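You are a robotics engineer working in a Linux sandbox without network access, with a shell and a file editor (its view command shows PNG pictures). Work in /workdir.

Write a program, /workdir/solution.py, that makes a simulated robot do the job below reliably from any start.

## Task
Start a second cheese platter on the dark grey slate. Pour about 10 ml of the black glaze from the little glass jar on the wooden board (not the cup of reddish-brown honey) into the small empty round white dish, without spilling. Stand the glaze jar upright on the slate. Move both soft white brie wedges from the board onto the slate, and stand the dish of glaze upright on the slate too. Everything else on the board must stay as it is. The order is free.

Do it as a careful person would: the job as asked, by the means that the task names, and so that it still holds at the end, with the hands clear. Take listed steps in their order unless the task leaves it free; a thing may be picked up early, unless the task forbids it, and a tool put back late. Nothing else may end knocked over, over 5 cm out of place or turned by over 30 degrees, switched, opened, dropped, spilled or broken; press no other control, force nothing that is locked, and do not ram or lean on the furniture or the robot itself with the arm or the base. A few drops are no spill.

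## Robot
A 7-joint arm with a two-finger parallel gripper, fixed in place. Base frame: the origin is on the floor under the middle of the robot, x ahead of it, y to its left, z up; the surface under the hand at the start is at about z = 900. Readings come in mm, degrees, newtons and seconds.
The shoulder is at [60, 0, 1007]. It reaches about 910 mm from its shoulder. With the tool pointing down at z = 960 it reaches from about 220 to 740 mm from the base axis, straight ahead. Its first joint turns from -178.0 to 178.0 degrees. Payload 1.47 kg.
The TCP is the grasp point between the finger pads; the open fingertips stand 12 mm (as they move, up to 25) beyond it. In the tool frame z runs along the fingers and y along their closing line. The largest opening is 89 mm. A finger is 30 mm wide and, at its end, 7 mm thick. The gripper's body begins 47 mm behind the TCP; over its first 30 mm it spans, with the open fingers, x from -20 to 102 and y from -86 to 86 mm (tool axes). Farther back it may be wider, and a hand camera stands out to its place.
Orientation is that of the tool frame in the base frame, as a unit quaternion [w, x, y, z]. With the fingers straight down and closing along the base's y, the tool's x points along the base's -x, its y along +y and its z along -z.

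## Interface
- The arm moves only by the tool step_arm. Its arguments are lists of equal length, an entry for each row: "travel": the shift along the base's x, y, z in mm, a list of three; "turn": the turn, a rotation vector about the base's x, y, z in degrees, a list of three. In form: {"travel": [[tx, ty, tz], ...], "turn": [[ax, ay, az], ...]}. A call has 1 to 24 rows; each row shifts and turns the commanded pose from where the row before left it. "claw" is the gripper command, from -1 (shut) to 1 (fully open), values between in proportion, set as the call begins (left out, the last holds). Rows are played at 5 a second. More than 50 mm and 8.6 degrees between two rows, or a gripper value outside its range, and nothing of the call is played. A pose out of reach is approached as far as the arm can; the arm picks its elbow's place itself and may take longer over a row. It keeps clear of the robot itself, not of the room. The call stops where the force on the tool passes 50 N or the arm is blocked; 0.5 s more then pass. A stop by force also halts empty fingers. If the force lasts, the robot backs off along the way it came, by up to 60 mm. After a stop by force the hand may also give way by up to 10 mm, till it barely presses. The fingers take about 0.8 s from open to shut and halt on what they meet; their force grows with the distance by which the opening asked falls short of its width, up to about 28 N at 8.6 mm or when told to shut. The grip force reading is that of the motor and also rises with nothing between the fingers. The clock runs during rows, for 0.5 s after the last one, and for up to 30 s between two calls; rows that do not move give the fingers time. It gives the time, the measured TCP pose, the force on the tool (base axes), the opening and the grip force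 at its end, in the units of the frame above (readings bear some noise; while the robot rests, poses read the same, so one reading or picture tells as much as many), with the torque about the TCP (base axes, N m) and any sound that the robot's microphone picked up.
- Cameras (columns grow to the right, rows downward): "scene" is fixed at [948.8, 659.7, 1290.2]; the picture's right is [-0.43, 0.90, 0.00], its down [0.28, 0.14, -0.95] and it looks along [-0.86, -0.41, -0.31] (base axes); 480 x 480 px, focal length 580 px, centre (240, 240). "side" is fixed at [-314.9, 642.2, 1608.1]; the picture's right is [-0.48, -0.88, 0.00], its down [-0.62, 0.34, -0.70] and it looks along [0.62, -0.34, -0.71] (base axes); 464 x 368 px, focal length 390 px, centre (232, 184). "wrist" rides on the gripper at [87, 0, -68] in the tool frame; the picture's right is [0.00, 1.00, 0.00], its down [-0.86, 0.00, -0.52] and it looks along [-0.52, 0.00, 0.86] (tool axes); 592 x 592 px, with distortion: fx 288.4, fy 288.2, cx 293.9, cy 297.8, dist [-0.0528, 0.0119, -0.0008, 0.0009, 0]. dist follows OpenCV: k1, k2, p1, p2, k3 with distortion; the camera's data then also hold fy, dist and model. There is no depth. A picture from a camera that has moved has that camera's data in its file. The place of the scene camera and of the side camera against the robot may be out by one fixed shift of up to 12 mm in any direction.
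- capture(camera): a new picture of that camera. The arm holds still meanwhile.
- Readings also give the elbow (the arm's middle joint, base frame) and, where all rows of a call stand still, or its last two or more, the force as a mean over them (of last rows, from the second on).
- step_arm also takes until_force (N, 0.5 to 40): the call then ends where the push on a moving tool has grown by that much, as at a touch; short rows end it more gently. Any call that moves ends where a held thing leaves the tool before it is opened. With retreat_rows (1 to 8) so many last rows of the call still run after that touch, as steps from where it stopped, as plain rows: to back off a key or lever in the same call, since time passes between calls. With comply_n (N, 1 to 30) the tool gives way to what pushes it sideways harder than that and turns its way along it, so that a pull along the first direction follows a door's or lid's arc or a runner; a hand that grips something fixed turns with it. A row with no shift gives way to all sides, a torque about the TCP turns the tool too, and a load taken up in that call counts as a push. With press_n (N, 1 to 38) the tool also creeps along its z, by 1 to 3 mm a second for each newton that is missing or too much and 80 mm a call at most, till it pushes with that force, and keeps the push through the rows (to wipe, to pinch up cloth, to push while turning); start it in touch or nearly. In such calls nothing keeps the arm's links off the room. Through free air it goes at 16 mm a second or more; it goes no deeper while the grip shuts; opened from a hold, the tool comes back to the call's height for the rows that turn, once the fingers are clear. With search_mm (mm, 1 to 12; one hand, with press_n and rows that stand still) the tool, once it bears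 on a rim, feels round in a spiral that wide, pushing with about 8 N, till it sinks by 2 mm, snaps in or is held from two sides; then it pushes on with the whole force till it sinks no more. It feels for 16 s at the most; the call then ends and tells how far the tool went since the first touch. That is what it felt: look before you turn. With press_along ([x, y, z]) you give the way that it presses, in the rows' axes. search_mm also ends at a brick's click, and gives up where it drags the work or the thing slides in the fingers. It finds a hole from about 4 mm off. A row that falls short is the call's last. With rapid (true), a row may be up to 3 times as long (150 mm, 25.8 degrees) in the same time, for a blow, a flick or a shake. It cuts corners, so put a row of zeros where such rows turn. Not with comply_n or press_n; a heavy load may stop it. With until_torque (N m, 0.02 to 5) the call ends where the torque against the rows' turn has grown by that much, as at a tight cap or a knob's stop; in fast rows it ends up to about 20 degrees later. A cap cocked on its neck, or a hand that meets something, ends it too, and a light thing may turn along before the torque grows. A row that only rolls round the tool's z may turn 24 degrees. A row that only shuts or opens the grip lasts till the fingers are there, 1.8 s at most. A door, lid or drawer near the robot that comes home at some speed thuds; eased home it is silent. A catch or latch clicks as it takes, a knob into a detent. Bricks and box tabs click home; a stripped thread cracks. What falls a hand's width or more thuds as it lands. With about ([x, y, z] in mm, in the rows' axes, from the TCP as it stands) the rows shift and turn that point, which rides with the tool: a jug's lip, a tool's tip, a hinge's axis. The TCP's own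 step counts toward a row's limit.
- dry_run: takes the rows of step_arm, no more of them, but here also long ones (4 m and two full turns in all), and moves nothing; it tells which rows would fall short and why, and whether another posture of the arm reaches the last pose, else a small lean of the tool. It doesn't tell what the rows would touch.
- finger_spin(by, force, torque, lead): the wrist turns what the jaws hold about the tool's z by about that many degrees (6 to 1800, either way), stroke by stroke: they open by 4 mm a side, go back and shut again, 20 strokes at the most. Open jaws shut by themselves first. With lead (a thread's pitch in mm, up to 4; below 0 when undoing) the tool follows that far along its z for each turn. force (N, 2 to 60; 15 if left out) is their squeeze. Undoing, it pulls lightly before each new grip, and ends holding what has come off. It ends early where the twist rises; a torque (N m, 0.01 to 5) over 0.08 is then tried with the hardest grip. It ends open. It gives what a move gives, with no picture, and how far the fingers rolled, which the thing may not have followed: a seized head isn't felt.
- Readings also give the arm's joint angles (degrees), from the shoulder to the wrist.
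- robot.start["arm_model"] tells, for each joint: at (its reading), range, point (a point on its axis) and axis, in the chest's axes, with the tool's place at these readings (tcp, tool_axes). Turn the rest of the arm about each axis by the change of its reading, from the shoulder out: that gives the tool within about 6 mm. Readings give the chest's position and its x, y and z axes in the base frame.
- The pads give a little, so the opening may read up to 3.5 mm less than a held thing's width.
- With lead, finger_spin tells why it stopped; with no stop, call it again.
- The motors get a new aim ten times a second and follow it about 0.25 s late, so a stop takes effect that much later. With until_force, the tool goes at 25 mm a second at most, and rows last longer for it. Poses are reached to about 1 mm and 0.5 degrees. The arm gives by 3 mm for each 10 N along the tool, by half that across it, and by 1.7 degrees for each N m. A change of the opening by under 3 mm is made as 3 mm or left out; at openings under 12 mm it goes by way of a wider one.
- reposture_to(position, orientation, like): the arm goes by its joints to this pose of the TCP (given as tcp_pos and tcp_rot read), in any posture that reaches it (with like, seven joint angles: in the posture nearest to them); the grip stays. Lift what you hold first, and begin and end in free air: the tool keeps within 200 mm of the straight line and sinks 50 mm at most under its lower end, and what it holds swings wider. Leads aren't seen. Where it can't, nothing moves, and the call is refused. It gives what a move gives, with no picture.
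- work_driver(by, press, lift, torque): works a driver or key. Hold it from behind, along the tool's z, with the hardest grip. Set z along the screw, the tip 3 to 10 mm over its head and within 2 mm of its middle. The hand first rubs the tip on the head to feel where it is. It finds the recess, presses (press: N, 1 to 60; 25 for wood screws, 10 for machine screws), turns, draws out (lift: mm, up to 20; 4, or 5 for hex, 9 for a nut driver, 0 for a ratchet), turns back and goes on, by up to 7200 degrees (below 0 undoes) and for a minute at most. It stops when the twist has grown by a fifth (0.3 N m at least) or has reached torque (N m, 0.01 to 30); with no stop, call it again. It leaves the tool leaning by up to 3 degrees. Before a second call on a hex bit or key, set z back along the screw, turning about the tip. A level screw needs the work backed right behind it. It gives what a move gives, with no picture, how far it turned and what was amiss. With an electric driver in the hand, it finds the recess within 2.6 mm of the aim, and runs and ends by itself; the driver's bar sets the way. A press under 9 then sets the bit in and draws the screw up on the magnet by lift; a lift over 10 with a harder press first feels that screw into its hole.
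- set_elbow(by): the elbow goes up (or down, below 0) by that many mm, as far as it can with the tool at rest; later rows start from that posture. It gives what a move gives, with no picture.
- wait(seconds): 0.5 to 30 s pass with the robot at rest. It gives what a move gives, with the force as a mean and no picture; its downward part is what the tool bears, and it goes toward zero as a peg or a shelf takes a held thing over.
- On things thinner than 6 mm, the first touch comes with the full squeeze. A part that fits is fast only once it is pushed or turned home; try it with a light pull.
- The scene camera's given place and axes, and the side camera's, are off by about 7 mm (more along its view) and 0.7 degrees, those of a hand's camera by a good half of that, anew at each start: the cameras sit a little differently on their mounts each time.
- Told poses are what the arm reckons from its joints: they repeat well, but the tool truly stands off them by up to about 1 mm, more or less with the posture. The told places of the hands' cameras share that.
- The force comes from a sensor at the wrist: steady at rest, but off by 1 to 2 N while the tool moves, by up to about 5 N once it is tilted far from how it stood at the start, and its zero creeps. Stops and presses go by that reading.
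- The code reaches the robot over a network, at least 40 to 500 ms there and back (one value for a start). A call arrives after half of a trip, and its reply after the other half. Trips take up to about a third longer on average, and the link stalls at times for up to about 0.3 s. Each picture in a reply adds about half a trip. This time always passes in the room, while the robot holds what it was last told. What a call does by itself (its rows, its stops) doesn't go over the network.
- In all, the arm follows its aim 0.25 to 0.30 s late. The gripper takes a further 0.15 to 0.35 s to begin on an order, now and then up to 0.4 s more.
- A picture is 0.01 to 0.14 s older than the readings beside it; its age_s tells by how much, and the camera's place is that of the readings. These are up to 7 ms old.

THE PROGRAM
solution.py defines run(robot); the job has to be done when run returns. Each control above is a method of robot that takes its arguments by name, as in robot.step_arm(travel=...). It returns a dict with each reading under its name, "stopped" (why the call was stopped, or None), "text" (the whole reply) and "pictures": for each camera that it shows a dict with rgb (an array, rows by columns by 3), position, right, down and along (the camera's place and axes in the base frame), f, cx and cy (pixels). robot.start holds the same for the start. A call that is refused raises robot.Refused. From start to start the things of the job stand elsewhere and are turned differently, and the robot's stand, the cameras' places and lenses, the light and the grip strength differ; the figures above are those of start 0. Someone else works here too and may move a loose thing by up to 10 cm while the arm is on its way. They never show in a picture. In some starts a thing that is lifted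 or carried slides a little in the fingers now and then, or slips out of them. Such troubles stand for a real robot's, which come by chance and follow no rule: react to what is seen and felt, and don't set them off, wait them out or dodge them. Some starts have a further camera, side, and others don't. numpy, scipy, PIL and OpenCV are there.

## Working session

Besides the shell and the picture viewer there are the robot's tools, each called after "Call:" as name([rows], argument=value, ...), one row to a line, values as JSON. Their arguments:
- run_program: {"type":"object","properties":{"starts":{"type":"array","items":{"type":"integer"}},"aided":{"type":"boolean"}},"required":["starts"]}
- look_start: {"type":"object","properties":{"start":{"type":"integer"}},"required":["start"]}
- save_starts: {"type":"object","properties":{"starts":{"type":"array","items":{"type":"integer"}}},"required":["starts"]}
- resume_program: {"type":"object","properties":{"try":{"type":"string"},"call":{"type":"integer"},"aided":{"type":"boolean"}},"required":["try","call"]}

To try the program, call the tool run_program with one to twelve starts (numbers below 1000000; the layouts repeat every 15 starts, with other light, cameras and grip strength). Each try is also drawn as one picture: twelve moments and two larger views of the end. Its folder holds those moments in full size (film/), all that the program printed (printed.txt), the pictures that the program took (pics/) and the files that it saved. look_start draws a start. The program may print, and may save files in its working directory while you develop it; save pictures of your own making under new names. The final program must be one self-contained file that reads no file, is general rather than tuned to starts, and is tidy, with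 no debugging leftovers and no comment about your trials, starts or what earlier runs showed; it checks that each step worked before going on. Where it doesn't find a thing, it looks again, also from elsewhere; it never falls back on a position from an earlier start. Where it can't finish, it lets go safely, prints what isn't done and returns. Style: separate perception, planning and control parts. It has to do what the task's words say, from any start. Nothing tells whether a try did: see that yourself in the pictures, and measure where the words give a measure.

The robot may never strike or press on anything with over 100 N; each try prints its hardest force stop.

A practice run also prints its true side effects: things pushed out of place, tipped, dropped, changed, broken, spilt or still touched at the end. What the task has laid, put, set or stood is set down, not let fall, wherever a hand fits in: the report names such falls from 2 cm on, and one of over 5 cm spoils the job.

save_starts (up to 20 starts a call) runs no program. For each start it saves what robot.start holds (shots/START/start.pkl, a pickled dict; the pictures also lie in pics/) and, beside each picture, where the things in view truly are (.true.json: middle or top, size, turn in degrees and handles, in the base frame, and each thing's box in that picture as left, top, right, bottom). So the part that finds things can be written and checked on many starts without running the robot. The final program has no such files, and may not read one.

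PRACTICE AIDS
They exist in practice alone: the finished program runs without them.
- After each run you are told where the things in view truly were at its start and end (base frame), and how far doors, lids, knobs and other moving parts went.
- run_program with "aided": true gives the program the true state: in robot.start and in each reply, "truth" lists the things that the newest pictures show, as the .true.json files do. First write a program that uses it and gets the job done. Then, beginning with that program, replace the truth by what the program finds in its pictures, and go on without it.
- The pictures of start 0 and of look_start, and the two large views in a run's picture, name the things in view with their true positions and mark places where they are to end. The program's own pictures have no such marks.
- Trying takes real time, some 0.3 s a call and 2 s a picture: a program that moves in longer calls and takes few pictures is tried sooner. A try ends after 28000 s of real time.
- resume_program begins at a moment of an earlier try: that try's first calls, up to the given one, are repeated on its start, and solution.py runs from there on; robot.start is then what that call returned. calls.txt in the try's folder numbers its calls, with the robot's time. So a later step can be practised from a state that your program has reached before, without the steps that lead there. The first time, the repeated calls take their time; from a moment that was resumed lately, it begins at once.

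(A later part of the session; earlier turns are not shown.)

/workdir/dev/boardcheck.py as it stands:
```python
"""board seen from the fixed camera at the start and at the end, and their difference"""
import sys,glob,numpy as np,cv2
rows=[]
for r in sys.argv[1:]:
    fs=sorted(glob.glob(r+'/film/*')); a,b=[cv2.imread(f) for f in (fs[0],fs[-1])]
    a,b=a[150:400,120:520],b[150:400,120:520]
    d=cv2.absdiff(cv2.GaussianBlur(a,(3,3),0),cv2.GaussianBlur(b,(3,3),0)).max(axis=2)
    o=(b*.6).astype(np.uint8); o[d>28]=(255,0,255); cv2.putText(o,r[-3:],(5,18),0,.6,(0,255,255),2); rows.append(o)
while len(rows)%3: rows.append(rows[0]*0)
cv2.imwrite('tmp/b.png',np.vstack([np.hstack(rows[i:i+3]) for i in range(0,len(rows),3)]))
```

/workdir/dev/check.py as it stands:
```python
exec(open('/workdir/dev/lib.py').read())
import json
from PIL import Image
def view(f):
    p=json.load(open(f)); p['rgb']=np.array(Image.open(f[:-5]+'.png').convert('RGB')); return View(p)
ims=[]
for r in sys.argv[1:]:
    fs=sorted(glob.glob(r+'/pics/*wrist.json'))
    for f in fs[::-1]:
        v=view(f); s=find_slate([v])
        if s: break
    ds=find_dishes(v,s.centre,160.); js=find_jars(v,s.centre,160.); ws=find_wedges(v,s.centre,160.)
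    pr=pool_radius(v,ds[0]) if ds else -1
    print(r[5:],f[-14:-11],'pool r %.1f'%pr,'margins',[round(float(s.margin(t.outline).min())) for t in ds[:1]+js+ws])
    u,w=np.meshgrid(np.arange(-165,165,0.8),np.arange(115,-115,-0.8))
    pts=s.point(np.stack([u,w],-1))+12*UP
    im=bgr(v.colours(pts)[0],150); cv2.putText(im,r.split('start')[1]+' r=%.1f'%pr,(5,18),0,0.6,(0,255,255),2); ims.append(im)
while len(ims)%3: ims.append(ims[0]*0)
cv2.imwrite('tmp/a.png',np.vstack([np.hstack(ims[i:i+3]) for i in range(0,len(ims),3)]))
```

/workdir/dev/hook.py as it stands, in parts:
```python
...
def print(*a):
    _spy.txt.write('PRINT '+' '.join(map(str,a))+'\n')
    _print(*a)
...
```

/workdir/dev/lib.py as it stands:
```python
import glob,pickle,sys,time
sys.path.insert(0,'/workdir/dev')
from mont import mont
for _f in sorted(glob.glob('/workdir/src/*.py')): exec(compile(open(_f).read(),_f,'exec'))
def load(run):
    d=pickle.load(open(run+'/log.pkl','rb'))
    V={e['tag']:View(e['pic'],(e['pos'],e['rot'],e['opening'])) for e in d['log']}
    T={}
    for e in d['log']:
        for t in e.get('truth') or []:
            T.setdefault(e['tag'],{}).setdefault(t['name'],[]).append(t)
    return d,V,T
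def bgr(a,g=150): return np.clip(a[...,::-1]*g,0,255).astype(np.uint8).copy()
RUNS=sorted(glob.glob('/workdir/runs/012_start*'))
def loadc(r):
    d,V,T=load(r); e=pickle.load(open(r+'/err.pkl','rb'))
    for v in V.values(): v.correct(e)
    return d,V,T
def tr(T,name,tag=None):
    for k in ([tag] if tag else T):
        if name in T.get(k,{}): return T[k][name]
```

View /workdir/tmp/c.png

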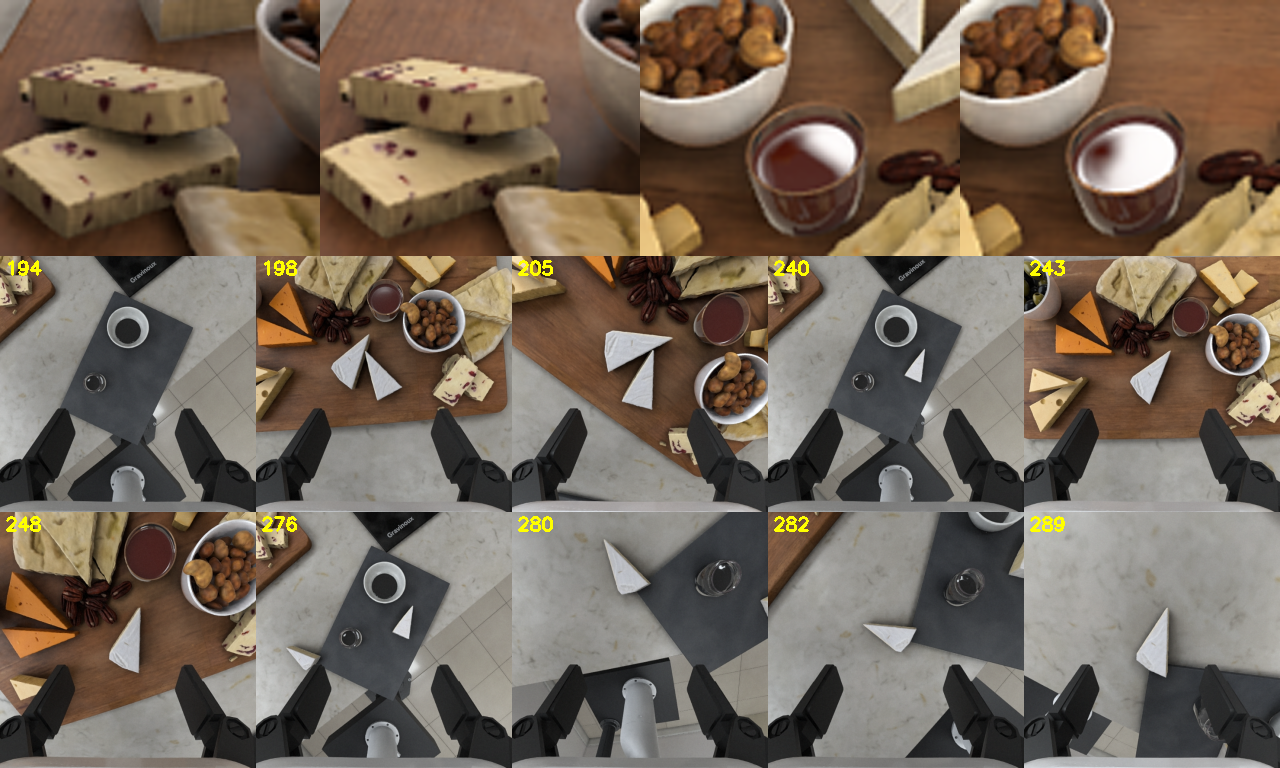

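Call:
run_program(starts=[164,165,166,167,168,169,170,171,172,173,174,175])

```text
start 164: the program ran to its end; ended at 512 s after 232 calls; force stops 0; side effects: none; picture: runs/040_start164/film.png
truly, at the start (base frame, mm): small glaze jar middle [406.0, 543.0, 935.0], turned -45.0 degrees; dip dish middle [192.0, 655.0, 915.0], turned -8.0 degrees; slate top [336.0, 193.0, 909.0], turned 132.0 degrees; brie wedge middle [486.0, 479.0, 926.0]; brie wedge middle [474.0, 525.0, 926.0]; slate middle [336.0, 193.0, 904.0], turned 132.0 degrees; cranberry cheese block middle [547.0, 402.0, 933.0], turned -47.0 degrees; cranberry cheese block middle [570.0, 383.0, 922.0], turned -45.0 degrees; cashew middle [563.0, 469.0, 959.0], turned 46.0 degrees; almond middle [571.0, 451.0, 951.0], turned 159.0 degrees; almond middle [559.0, 467.0, 950.0], turned -107.0 degrees; almond middle [574.0, 467.0, 957.0], turned 42.0 degrees; peanut middle [580.0, 461.0, 956.0], turned 56.0 degrees; almond middle [557.0, 486.0, 959.0], turned 50.0 degrees; peanut middle [568.0, 481.0, 962.0], turned 41.0 degrees; peanut middle [587.0, 452.0, 952.0], turned -33.0 degrees
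truly, at the end (base frame, mm): small glaze jar middle [299.0, 280.0, 928.0], turned -53.0 degrees; dip dish middle [407.0, 157.0, 924.0], turned -61.0 degrees; slate top [336.0, 193.0, 909.0], turned 132.0 degrees; brie wedge middle [301.0, 146.0, 919.0]; brie wedge middle [371.0, 246.0, 919.0]; slate middle [336.0, 193.0, 904.0], turned 132.0 degrees; cheese crumb middle [511.0, 383.0, 918.0], turned -45.0 degrees; cranberry cheese block middle [547.0, 402.0, 933.0], turned -47.0 degrees; cranberry cheese block middle [570.0, 383.0, 922.0], turned -45.0 degrees; almond middle [571.0, 451.0, 951.0], turned 159.0 degrees; cashew middle [563.0, 469.0, 959.0], turned 46.0 degrees
truly, parts that move: hob power key slides from 0 (shut) to 2 (open) mm: -0 at the start, -0 to -0 on the way, -0 at the end
The platter is started.

start 165: the program ran to its end; ended at 459 s after 242 calls; force stops 0; side effects: none; picture: runs/040_start165/film.png
truly, at the start (base frame, mm): small glaze jar middle [371.0, 579.0, 935.0], turned -45.0 degrees; dip dish middle [37.0, 535.0, 915.0], turned -28.0 degrees; slate top [316.0, 207.0, 909.0], turned 144.0 degrees; brie wedge middle [451.0, 514.0, 926.0]; brie wedge middle [439.0, 560.0, 926.0]; slate middle [316.0, 207.0, 904.0], turned 144.0 degrees
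truly, at the end (base frame, mm): small glaze jar middle [319.0, 262.0, 928.0], turned -62.0 degrees; dip dish middle [393.0, 187.0, 924.0], turned -94.0 degrees; slate top [316.0, 207.0, 909.0], turned 144.0 degrees; brie wedge middle [238.0, 246.0, 919.0]; brie wedge middle [268.0, 317.0, 919.0]; slate middle [316.0, 207.0, 904.0], turned 144.0 degrees; cheese crumb middle [475.0, 418.0, 918.0], turned -45.0 degrees; cranberry cheese block middle [512.0, 437.0, 933.0], turned -47.0 degrees; cranberry cheese block middle [535.0, 419.0, 922.0], turned -45.0 degrees; almond middle [536.0, 487.0, 951.0], turned 159.0 degrees
truly, parts that move: hob power key slides from 0 (shut) to 2 (open) mm: -0 at the start, -0 to -0 on the way, -0 at the end; hob minus key slides from 0 (shut) to 2 (open) mm: -0 at the start, -0 to -0 on the way, -0 at the end
The platter is started.

start 166: the program ran to its end; ended at 459 s after 238 calls; force stops 0; side effects: none; picture: runs/040_start166/film.png
truly, at the start (base frame, mm): small glaze jar middle [441.0, 579.0, 935.0], turned -45.0 degrees; dip dish middle [-10.0, 508.0, 915.0], turned 45.0 degrees; slate top [378.0, 360.0, 909.0], turned 140.0 degrees; brie wedge middle [521.0, 514.0, 926.0]; brie wedge middle [509.0, 560.0, 926.0]; slate middle [378.0, 360.0, 904.0], turned 140.0 degrees
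truly, at the end (base frame, mm): small glaze jar middle [320.0, 428.0, 928.0], turned -56.0 degrees; dip dish middle [456.0, 336.0, 924.0], turned -2.0 degrees; slate top [378.0, 360.0, 909.0], turned 140.0 degrees; brie wedge middle [325.0, 346.0, 919.0]; brie wedge middle [396.0, 405.0, 919.0]; slate middle [378.0, 360.0, 904.0], turned 140.0 degrees; cheese crumb middle [546.0, 418.0, 918.0], turned -45.0 degrees; cranberry cheese block middle [582.0, 437.0, 933.0], turned -47.0 degrees; cranberry cheese block middle [605.0, 419.0, 922.0], turned -45.0 degrees; cashew middle [599.0, 504.0, 959.0], turned 46.0 degrees; almond middle [606.0, 487.0, 951.0], turned 159.0 degrees; almond middle [592.0, 521.0, 959.0], turned 50.0 degrees; almond middle [610.0, 503.0, 957.0], turned 42.0 degrees; peanut middle [603.0, 516.0, 962.0], turned 41.0 degrees; peanut middle [615.0, 496.0, 956.0], turned 56.0 degrees; peanut middle [622.0, 488.0, 952.0], turned -33.0 degrees
Trying again: the dish is no longer where it was.
The platter is started.

start 167: the program ran to its end; ended at 464 s after 255 calls; force stops 0; side effects: none; picture: runs/040_start167/film.png
truly, at the start (base frame, mm): small glaze jar middle [371.0, 579.0, 935.0], turned -45.0 degrees; dip dish middle [31.0, 658.0, 915.0], turned -131.0 degrees; slate top [303.0, 272.0, 909.0], turned 61.0 degrees; brie wedge middle [451.0, 514.0, 926.0]; brie wedge middle [439.0, 560.0, 926.0]; slate middle [303.0, 272.0, 904.0], turned 61.0 degrees; cranberry cheese block middle [512.0, 437.0, 933.0], turned -47.0 degrees; cranberry cheese block middle [535.0, 419.0, 922.0], turned -45.0 degrees; almond middle [516.0, 504.0, 951.0], turned -92.0 degrees; cashew middle [528.0, 504.0, 959.0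], turned 46.0 degrees; almond middle [536.0, 486.0, 951.0], turned 159.0 degrees; almond middle [522.0, 521.0, 959.0], turned 50.0 degrees; peanut middle [517.0, 518.0, 952.0], turned -96.0 degrees; almond middle [539.0, 502.0, 957.0], turned 42.0 degrees; peanut middle [545.0, 496.0, 956.0], turned 56.0 degrees; peanut middle [533.0, 516.0, 962.0], turned 41.0 degrees
truly, at the end (base frame, mm): small glaze jar middle [299.0, 169.0, 928.0], turned 149.0 degrees; dip dish middle [367.0, 322.0, 924.0], turned -177.0 degrees; slate top [303.0, 272.0, 909.0], turned 61.0 degrees; brie wedge middle [267.0, 327.0, 919.0]; brie wedge middle [349.0, 229.0, 919.0]; slate middle [303.0, 272.0, 904.0], turned 61.0 degrees; cheese crumb middle [475.0, 418.0, 918.0], turned -45.0 degrees; cranberry cheese block middle [512.0, 437.0, 933.0], turned -47.0 degrees; cranberry cheese block middle [535.0, 419.0, 922.0], turned -45.0 degrees; almond middle [516.0, 504.0, 951.0], turned -92.0 degrees; almond middle [536.0, 486.0, 951.0], turned 159.0 degrees; cashew middle [528.0, 504.0, 959.0], turned 46.0 degrees; almond middle [522.0, 521.0, 959.0], turned 50.0 degrees; almond middle [539.0, 502.0, 957.0], turned 42.0 degrees; peanut middle [545.0, 496.0, 956.0], turned 56.0 degrees; peanut middle [552.0, 487.0, 952.0], turned -33.0 degrees
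truly, parts that move: hob power key slides from 0 (shut) to 2 (open) mm: -0 at the start, -0 to -0 on the way, -0 at the end; hob minus key slides from 0 (shut) to 2 (open) mm: -0 at the start, -0 to -0 on the way, -0 at the end
The platter is started.

start 168: the program ran to its end; ended at 448 s after 247 calls; force stops 0; side effects: none; picture: runs/040_start168/film.png
truly, at the start (base frame, mm): small glaze jar middle [621.0, 97.0, 935.0], turned -90.0 degrees; dip dish middle [458.0, 305.0, 915.0], turned -179.0 degrees; slate top [351.0, 8.0, 909.0], turned -75.0 degrees; brie wedge middle [632.0, -6.0, 926.0]; brie wedge middle [656.0, 36.0, 926.0]; slate middle [351.0, 8.0, 904.0], turned -75.0 degrees; cranberry cheese block middle [621.0, -103.0, 933.0], turned -92.0 degrees; cranberry cheese block middle [624.0, -132.0, 922.0], turned -90.0 degrees
truly, at the end (base frame, mm): small glaze jar middle [343.0, 98.0, 928.0], turned 140.0 degrees; dip dish middle [397.0, -56.0, 924.0], turned 123.0 degrees; slate top [351.0, 8.0, 909.0], turned -75.0 degrees; brie wedge middle [405.0, 38.0, 919.0]; brie wedge middle [347.0, 23.0, 919.0]; slate middle [351.0, 8.0, 904.0], turned -75.0 degrees; cheese crumb middle [582.0, -91.0, 918.0], turned -90.0 degrees; cranberry cheese block middle [621.0, -103.0, 933.0], turned -92.0 degrees; cranberry cheese block middle [624.0, -132.0, 922.0], turned -90.0 degrees; almond middle [671.0, -58.0, 951.0], turned -137.0 degrees; almond middle [673.0, -85.0, 951.0], turned 114.0 degrees; cashew middle [680.0, -67.0, 959.0], turned 1.0 degrees; almond middle [687.0, -51.0, 959.0], turned 5.0 degrees; almond middle [686.0, -76.0, 957.0], turned -3.0 degrees; peanut middle [686.0, -85.0, 956.0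], turned 11.0 degrees; almond middle [690.0, -59.0, 954.0], turned -24.0 degrees
truly, parts that move: hob power key slides from 0 (shut) to 2 (open) mm: -0 at the start, -0 to -0 on the way, -0 at the end
Trying again: the dish is no longer where it was.
The platter is started.

start 169: the program ran to its end; ended at 497 s after 233 calls; force stops 0; side effects: none; picture: runs/040_start169/film.png
truly, at the start (base frame, mm): small glaze jar middle [406.0, 543.0, 935.0], turned -45.0 degrees; dip dish middle [3.0, 462.0, 915.0], turned -60.0 degrees; slate top [419.0, 164.0, 909.0], turned 170.0 degrees; brie wedge middle [486.0, 479.0, 926.0]; brie wedge middle [474.0, 525.0, 926.0]
truly, at the end (base frame, mm): small glaze jar middle [354.0, 219.0, 928.0], turned -58.0 degrees; dip dish middle [500.0, 182.0, 924.0], turned -131.0 degrees; slate top [419.0, 164.0, 909.0], turned 170.0 degrees; brie wedge middle [397.0, 123.0, 919.0]; brie wedge middle [310.0, 152.0, 919.0]; slate middle [419.0, 164.0, 904.0], turned 170.0 degrees; cheese crumb middle [511.0, 383.0, 918.0], turned -45.0 degrees; cranberry cheese block middle [547.0, 402.0, 933.0], turned -47.0 degrees; cranberry cheese block middle [570.0, 383.0, 922.0], turned -45.0 degrees; almond middle [571.0, 451.0, 951.0], turned 159.0 degrees; hob power key middle [704.0, 24.0, 906.0], slid to -0.0 (shut 0.0, open 2.0); cashew middle [563.0, 469.0, 959.0], turned 46.0 degrees; peanut middle [587.0, 452.0, 952.0], turned -33.0 degrees; almond middle [574.0, 467.0, 957.0], turned 42.0 degrees; almond middle [557.0, 486.0, 959.0], turned 50.0 degrees; peanut middle [590.0, 461.0, 953.0], turned -3.0 degrees
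truly, parts that move: hob power key slides from 0 (shut) to 2 (open) mm: -0 at the start, -0 to -0 on the way, -0 at the end; hob minus key slides from 0 (shut) to 2 (open) mm: -0 at the start, -0 to -0 on the way, -0 at the end
The platter is started.

start 170: the program ran to its end; ended at 453 s after 238 calls; force stops 0; side effects: none; picture: runs/040_start170/film.png
truly, at the start (base frame, mm): small glaze jar middle [406.0, 543.0, 935.0], turned -45.0 degrees; dip dish middle [35.0, 605.0, 915.0], turned 45.0 degrees; slate top [412.0, 200.0, 909.0], turned 141.0 degrees; brie wedge middle [486.0, 478.0, 926.0]; brie wedge middle [474.0, 525.0, 926.0]; slate middle [412.0, 200.0, 904.0], turned 141.0 degrees; cranberry cheese block middle [547.0, 402.0, 933.0], turned -47.0 degrees; cashew middle [564.0, 469.0, 959.0], turned 46.0 degrees; cranberry cheese block middle [570.0, 383.0, 922.0], turned -45.0 degrees; almond middle [557.0, 485.0, 959.0], turned 50.0 degrees; almond middle [559.0, 467.0, 950.0], turned -107.0 degrees; almond middle [571.0, 451.0, 951.0], turned 159.0 degrees; emmental wedge middle [356.0, 595.0, 924.0], turned -45.0 degrees; almond middle [574.0, 467.0, 957.0], turned 42.0 degrees; almond middle [565.0, 482.0, 954.0], turned 21.0 degrees; peanut middle [580.0, 460.0, 956.0], turned 56.0 degrees
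truly, at the end (base frame, mm): small glaze jar middle [405.0, 263.0, 928.0], turned -81.0 degrees; dip dish middle [488.0, 179.0, 924.0], turned -23.0 degrees; slate top [412.0, 200.0, 909.0], turned 141.0 degrees; brie wedge middle [330.0, 265.0, 919.0]; brie wedge middle [382.0, 187.0, 919.0]; slate middle [412.0, 200.0, 904.0], turned 141.0 degrees; cranberry cheese block middle [547.0, 402.0, 933.0], turned -47.0 degrees; cranberry cheese block middle [570.0, 383.0, 922.0], turned -45.0 degrees; almond middle [571.0, 451.0, 951.0], turned 159.0 degrees; cashew middle [564.0, 469.0, 959.0], turned 46.0 degrees; almond middle [557.0, 485.0, 959.0], turned 50.0 degrees; almond middle [574.0, 467.0, 957.0], turned 42.0 degrees; peanut middle [587.0, 452.0, 952.0], turned -33.0 degrees; emmental wedge middle [356.0, 595.0, 924.0], turned -45.0 degrees; almond middle [580.0, 479.0, 956.0], turned 12.0 degrees; nut bowl middle [578.0, 475.0, 938.0], turned -45.0 degrees
truly, parts that move: hob power key slides from 0 (shut) to 2 (open) mm: -0 at the start, -0 to -0 on the way, -0 at the end
The platter is started.

start 171: the program ran to its end; ended at 411 s after 230 calls; force stops 0; side effects: none; picture: runs/040_start171/film.png
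truly, at the start (base frame, mm): small glaze jar middle [406.0, 543.0, 935.0], turned -45.0 degrees; dip dish middle [160.0, 562.0, 915.0], turned -60.0 degrees; slate top [267.0, 297.0, 909.0], turned -45.0 degrees; brie wedge middle [486.0, 479.0, 926.0]; brie wedge middle [474.0, 525.0, 926.0]; slate middle [267.0, 297.0, 904.0], turned -45.0 degrees; cheese crumb middle [511.0, 383.0, 918.0], turned -45.0 degrees; cranberry cheese block middle [547.0, 402.0, 933.0], turned -47.0 degrees
truly, at the end (base frame, mm): small glaze jar middle [351.0, 255.0, 928.0], turned -61.0 degrees; dip dish middle [238.0, 375.0, 924.0], turned -71.0 degrees; slate top [267.0, 297.0, 909.0], turned -45.0 degrees; brie wedge middle [310.0, 318.0, 919.0]; brie wedge middle [236.0, 265.0, 919.0]; slate middle [267.0, 297.0, 904.0], turned -45.0 degrees; cheese crumb middle [511.0, 383.0, 918.0], turned -45.0 degrees; cranberry cheese block middle [547.0, 402.0, 933.0], turned -47.0 degrees; emmental wedge middle [356.0, 595.0, 924.0], turned -45.0 degrees; cranberry cheese block middle [570.0, 383.0, 922.0], turned -45.0 degrees; cashew middle [563.0, 469.0, 959.0], turned 46.0 degrees; almond middle [557.0, 486.0, 959.0], turned 50.0 degrees; almond middle [574.0, 467.0, 957.0], turned 42.0 degrees; emmental wedge middle [380.0, 622.0, 935.0], turned -44.0 degrees; peanut middle [587.0, 452.0, 952.0], turned -33.0 degrees
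truly, parts that move: hob power key slides from 0 (shut) to 2 (open) mm: -0 at the start, -0 to -0 on the way, -0 at the end
The platter is started.

start 172: the program ran to its end; ended at 427 s after 216 calls; force stops 0; side effects: none; picture: runs/040_start172/film.png
truly, at the start (base frame, mm): small glaze jar middle [441.0, 579.0, 935.0], turned -45.0 degrees; dip dish middle [30.0, 511.0, 915.0], turned -151.0 degrees; slate top [247.0, 392.0, 909.0], turned 56.0 degrees; brie wedge middle [521.0, 514.0, 926.0]; brie wedge middle [509.0, 560.0, 926.0]; slate middle [247.0, 392.0, 904.0], turned 56.0 degrees
truly, at the end (base frame, mm): small glaze jar middle [301.0, 391.0, 928.0], turned -63.0 degrees; dip dish middle [264.0, 470.0, 924.0], turned -180.0 degrees; slate top [247.0, 392.0, 909.0], turned 56.0 degrees; brie wedge middle [270.0, 321.0, 919.0]; brie wedge middle [189.0, 361.0, 919.0]; slate middle [247.0, 392.0, 904.0], turned 56.0 degrees; cheese crumb middle [546.0, 418.0, 918.0], turned -45.0 degrees; emmental wedge middle [391.0, 630.0, 924.0], turned -45.0 degrees; cranberry cheese block middle [582.0, 437.0, 933.0], turned -47.0 degrees; emmental wedge middle [415.0, 657.0, 935.0], turned -44.0 degrees; cranberry cheese block middle [605.0, 419.0, 922.0], turned -45.0 degrees; almond middle [594.0, 502.0, 950.0], turned -107.0 degrees; cashew middle [599.0, 504.0, 959.0], turned 46.0 degrees; almond middle [592.0, 521.0, 959.0], turned 50.0 degrees; almond middle [606.0, 487.0, 951.0], turned 159.0 degrees
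truly, parts that move: left peninsula cupboard door turns from 0 (shut) to 108 (open) degrees: 0 at the start, 0 to 0 on the way, 0 at the end
The platter is started.

start 173: the program ran to its end; ended at 515 s after 236 calls; force stops 0; side effects: none; picture: runs/040_start173/film.png
truly, at the start (base frame, mm): small glaze jar middle [621.0, 97.0, 935.0], turned -90.0 degrees; dip dish middle [413.0, 371.0, 915.0], turned -1.0 degrees; slate top [371.0, -59.0, 909.0], turned 91.0 degrees; brie wedge middle [632.0, -6.0, 926.0]; brie wedge middle [656.0, 36.0, 926.0]
truly, at the end (base frame, mm): small glaze jar middle [415.0, 32.0, 928.0], turned -71.0 degrees; dip dish middle [400.0, -134.0, 924.0], turned -69.0 degrees; slate top [371.0, -59.0, 909.0], turned 91.0 degrees; brie wedge middle [431.0, -44.0, 919.0]; brie wedge middle [341.0, -30.0, 919.0]; slate middle [371.0, -59.0, 904.0], turned 91.0 degrees; cheese crumb middle [582.0, -91.0, 918.0], turned -90.0 degrees; cranberry cheese block middle [621.0, -103.0, 933.0], turned -92.0 degrees; cranberry cheese block middle [624.0, -132.0, 922.0], turned -90.0 degrees; almond middle [671.0, -58.0, 951.0], turned -137.0 degrees; almond middle [673.0, -85.0, 951.0], turned 114.0 degrees; cashew middle [680.0, -67.0, 959.0], turned 1.0 degrees; almond middle [675.0, -65.0, 950.0], turned -152.0 degrees; peanut middle [682.0, -49.0, 952.0], turned -141.0 degrees; almond middle [686.0, -76.0, 957.0], turned -3.0 degrees; peanut middle [686.0, -85.0, 956.0], turned 11.0 degrees
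The platter is started.

start 174: the program ran to its end; ended at 504 s after 246 calls; force stops 0; side effects: none; picture: runs/040_start174/film.png
truly, at the start (base frame, mm): small glaze jar middle [406.0, 543.0, 935.0], turned -45.0 degrees; dip dish middle [250.0, 541.0, 915.0], turned 136.0 degrees; slate top [417.0, 246.0, 909.0], turned -57.0 degrees; brie wedge middle [486.0, 478.0, 926.0]; brie wedge middle [474.0, 525.0, 926.0]; slate middle [417.0, 246.0, 904.0], turned -57.0 degrees; cranberry cheese block middle [547.0, 402.0, 933.0], turned -47.0 degrees; cashew middle [564.0, 469.0, 959.0], turned 46.0 degrees; emmental wedge middle [356.0, 595.0, 924.0], turned -45.0 degrees; almond middle [557.0, 485.0, 959.0], turned 50.0 degrees; almond middle [559.0, 467.0, 950.0], turned -107.0 degrees; peanut middle [568.0, 481.0, 962.0], turned 41.0 degrees; almond middle [571.0, 451.0, 951.0], turned 159.0 degrees; almond middle [574.0, 467.0, 957.0], turned 42.0 degrees; almond middle [565.0, 482.0, 954.0], turned 21.0 degrees; cashew middle [566.0, 501.0, 964.0], turned 79.0 degrees
truly, at the end (base frame, mm): small glaze jar middle [492.0, 187.0, 928.0], turned -99.0 degrees; dip dish middle [400.0, 325.0, 924.0], turned 106.0 degrees; slate top [417.0, 246.0, 909.0], turned -57.0 degrees; brie wedge middle [435.0, 135.0, 919.0]; brie wedge middle [476.0, 267.0, 919.0]; slate middle [417.0, 246.0, 904.0], turned -57.0 degrees; cranberry cheese block middle [547.0, 402.0, 933.0], turned -47.0 degrees; cranberry cheese block middle [570.0, 383.0, 922.0], turned -45.0 degrees; almond middle [571.0, 451.0, 951.0], turned 159.0 degrees; peanut middle [587.0, 452.0, 952.0], turned -33.0 degrees; almond middle [559.0, 467.0, 950.0],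 turned -107.0 degrees; cashew middle [564.0, 469.0, 959.0], turned 46.0 degrees; peanut middle [580.0, 460.0, 956.0], turned 56.0 degrees; flatbread wedge middle [636.0, 412.0, 922.0]; almond middle [574.0, 467.0, 957.0], turned 42.0 degrees; peanut middle [590.0, 461.0, 953.0], turned -3.0 degrees
truly, parts that move: hob power key slides from 0 (shut) to 2 (open) mm: -0 at the start, -0 to -0 on the way, -0 at the end
The platter is started.

start 175: the program ran to its end; ended at 469 s after 227 calls; force stops 0; side effects: none; picture: runs/040_start175/film.png
truly, at the start (base frame, mm): small glaze jar middle [406.0, 614.0, 935.0], turned -45.0 degrees; dip dish middle [175.0, 723.0, 915.0], turned -134.0 degrees; slate top [347.0, 296.0, 909.0], turned 118.0 degrees; brie wedge middle [486.0, 549.0, 926.0]; brie wedge middle [474.0, 596.0, 926.0]; slate middle [347.0, 296.0, 904.0], turned 118.0 degrees
truly, at the end (base frame, mm): small glaze jar middle [429.0, 238.0, 928.0], turned -93.0 degrees; dip dish middle [337.0, 375.0, 924.0], turned -157.0 degrees; slate top [347.0, 296.0, 909.0], turned 118.0 degrees; brie wedge middle [349.0, 197.0, 919.0]; brie wedge middle [362.0, 271.0, 919.0]; slate middle [347.0, 296.0, 904.0], turned 118.0 degrees; cheese crumb middle [511.0, 454.0, 918.0], turned -45.0 degrees; cranberry cheese block middle [547.0, 473.0, 933.0], turned -47.0 degrees; cranberry cheese block middle [570.0, 454.0, 922.0], turned -45.0 degrees; almond middle [571.0, 522.0, 951.0], turned 159.0 degrees; cashew middle [563.0, 540.0, 959.0], turned 46.0 degrees; almond middle [574.0, 538.0, 957.0], turned 42.0 degrees; peanut middle [580.0, 531.0, 956.0], turned 56.0 degrees; peanut middle [587.0, 523.0, 952.0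], turned -33.0 degrees; almond middle [557.0, 556.0, 959.0], turned 50.0 degrees; peanut middle [568.0, 552.0, 962.0], turned 41.0 degrees
truly, parts that move: hob power key slides from 0 (shut) to 2 (open) mm: -0 at the start, -0 to -0 on the way, -0 at the end
The platter is started.
```

```bash
cd /workdir && sed -i 's/        if s: break/        if s and v.pos[2]>1170: break/' dev/check.py && python dev/check.py runs/039_start142 | cut -c1-60; python dev/check.py runs/040_start*; python dev/boardcheck.py runs/040_start*; python -c "
import cv2,numpy as np
f=lambda n,s:cv2.resize(cv2.imread(n),None,fx=s,fy=s,interpolation=cv2.INTER_AREA)
a,b=f('tmp/a.png',.66),cv2.imread('tmp/b.png'); b=cv2.resize(b,(int(b.shape[1]*a.shape[0]/b.shape[0]),a.shape[0]),interpolation=cv2.INTER_AREA); cv2.imwrite('tmp/c.png',np.hstack([a,b]))"
cmp solution.py runs/040_start175/solution.py && cmp solution.py runs/038_start153/solution.py && echo same; grep -nE "truth|open\(|pickle|imwrite|TODO" solution.py; python - <<'P'
import ast,re
s=open('/workdir/solution.py').read(); t=ast.parse(s)
names=[n.name for n in ast.walk(t) if isinstance(n,(ast.FunctionDef,ast.ClassDef))]+[x.id for n in t.body if isinstance(n,ast.Assign) for x in ast.walk(n.targets[0]) if isinstance(x,ast.Name)]+[a.asname or a.name for n in t.body if isinstance(n,(ast.Import,ast.ImportFrom)) for a in n.names]
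print('unused:',[n for n in names if len(re.findall(r'\b'+n+r'\b',s))<2])
P
```

```text
039_start142 350 pool r 27.4 margins [27, 33, 29, 28]
040_start164 273 pool r 27.0 margins [29, 43, 31, 24]
040_start165 282 pool r 27.7 margins [28, 35, 35, 20]
040_start166 278 pool r 27.3 margins [26, 43, 29, 30]
040_start167 295 pool r 27.0 margins [26, 34, 26, 30]
040_start168 287 pool r 26.7 margins [30, 43, 74, 23]
040_start169 273 pool r 27.5 margins [25, 37, 27, 29]
040_start170 275 pool r 27.3 margins [26, 35, 39, 24]
040_start171 268 pool r 26.8 margins [24, 43, 27, 31]
040_start172 255 pool r 28.1 margins [26, 33, 49, 28]
040_start173 278 pool r 27.4 margins [29, 36, 56, 27]
040_start174 286 pool r 26.9 margins [31, 44, 27, 27]
040_start175 267 pool r 27.7 margins [29, 32, 60, 28]
same
unused: []
```

View /workdir/tmp/c.png

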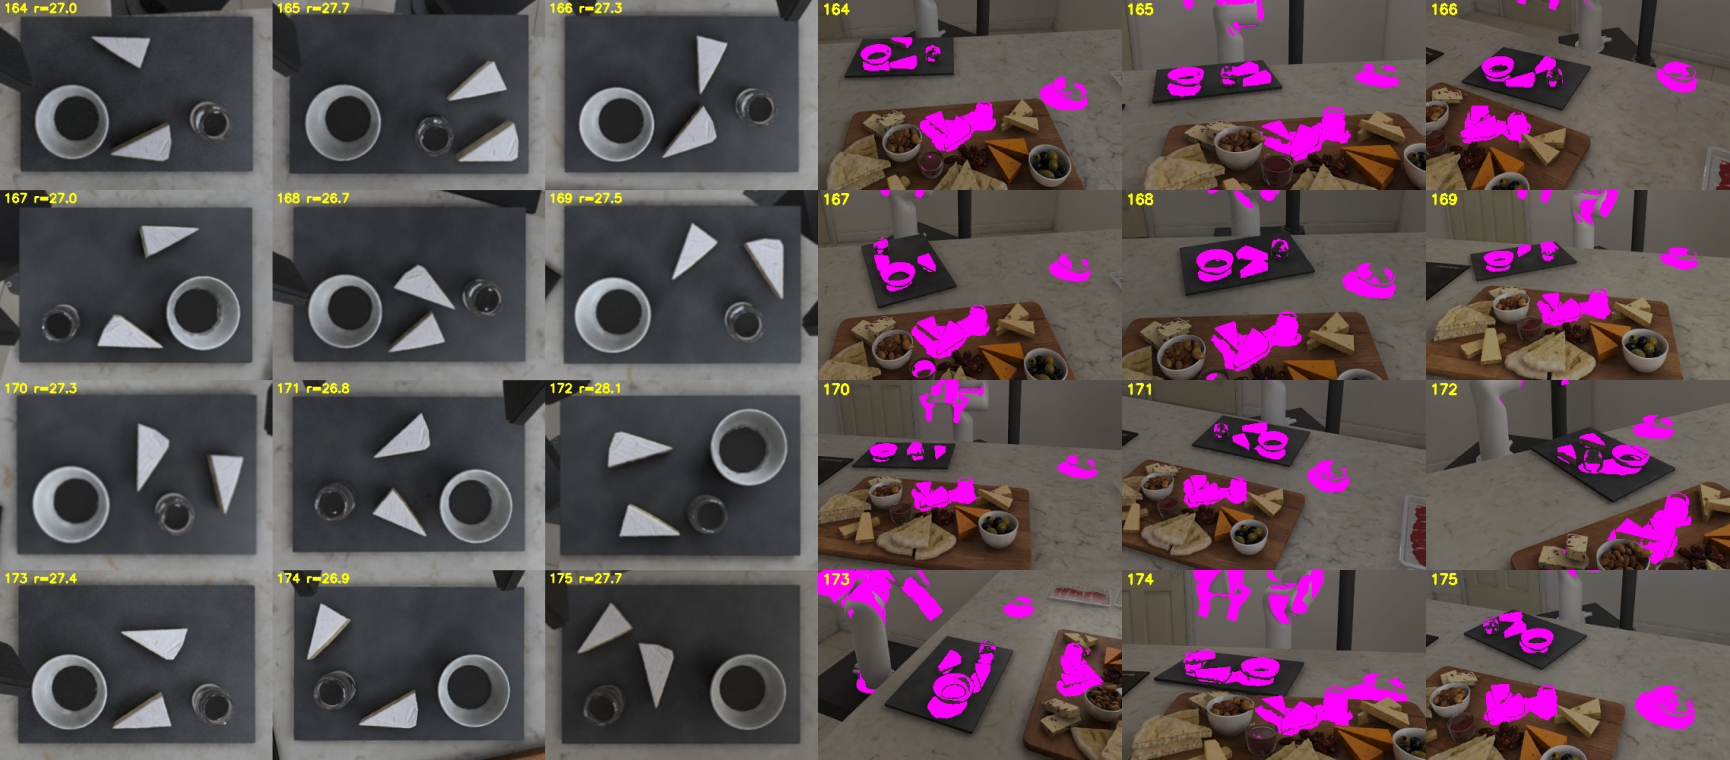

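```bash
cd /workdir && cmp solution.py tmp/solution_v9.py && echo identical && python3 -c "import ast;ast.parse(open('solution.py').read());print('parses')" && wc -l solution.py && (grep -nE "open\(|truth|pickle|imread|imwrite|np\.load|np\.save" solution.py || echo "no file access or truth use")
```

```text
identical
parses
1450 solution.py
no file access or truth use
```

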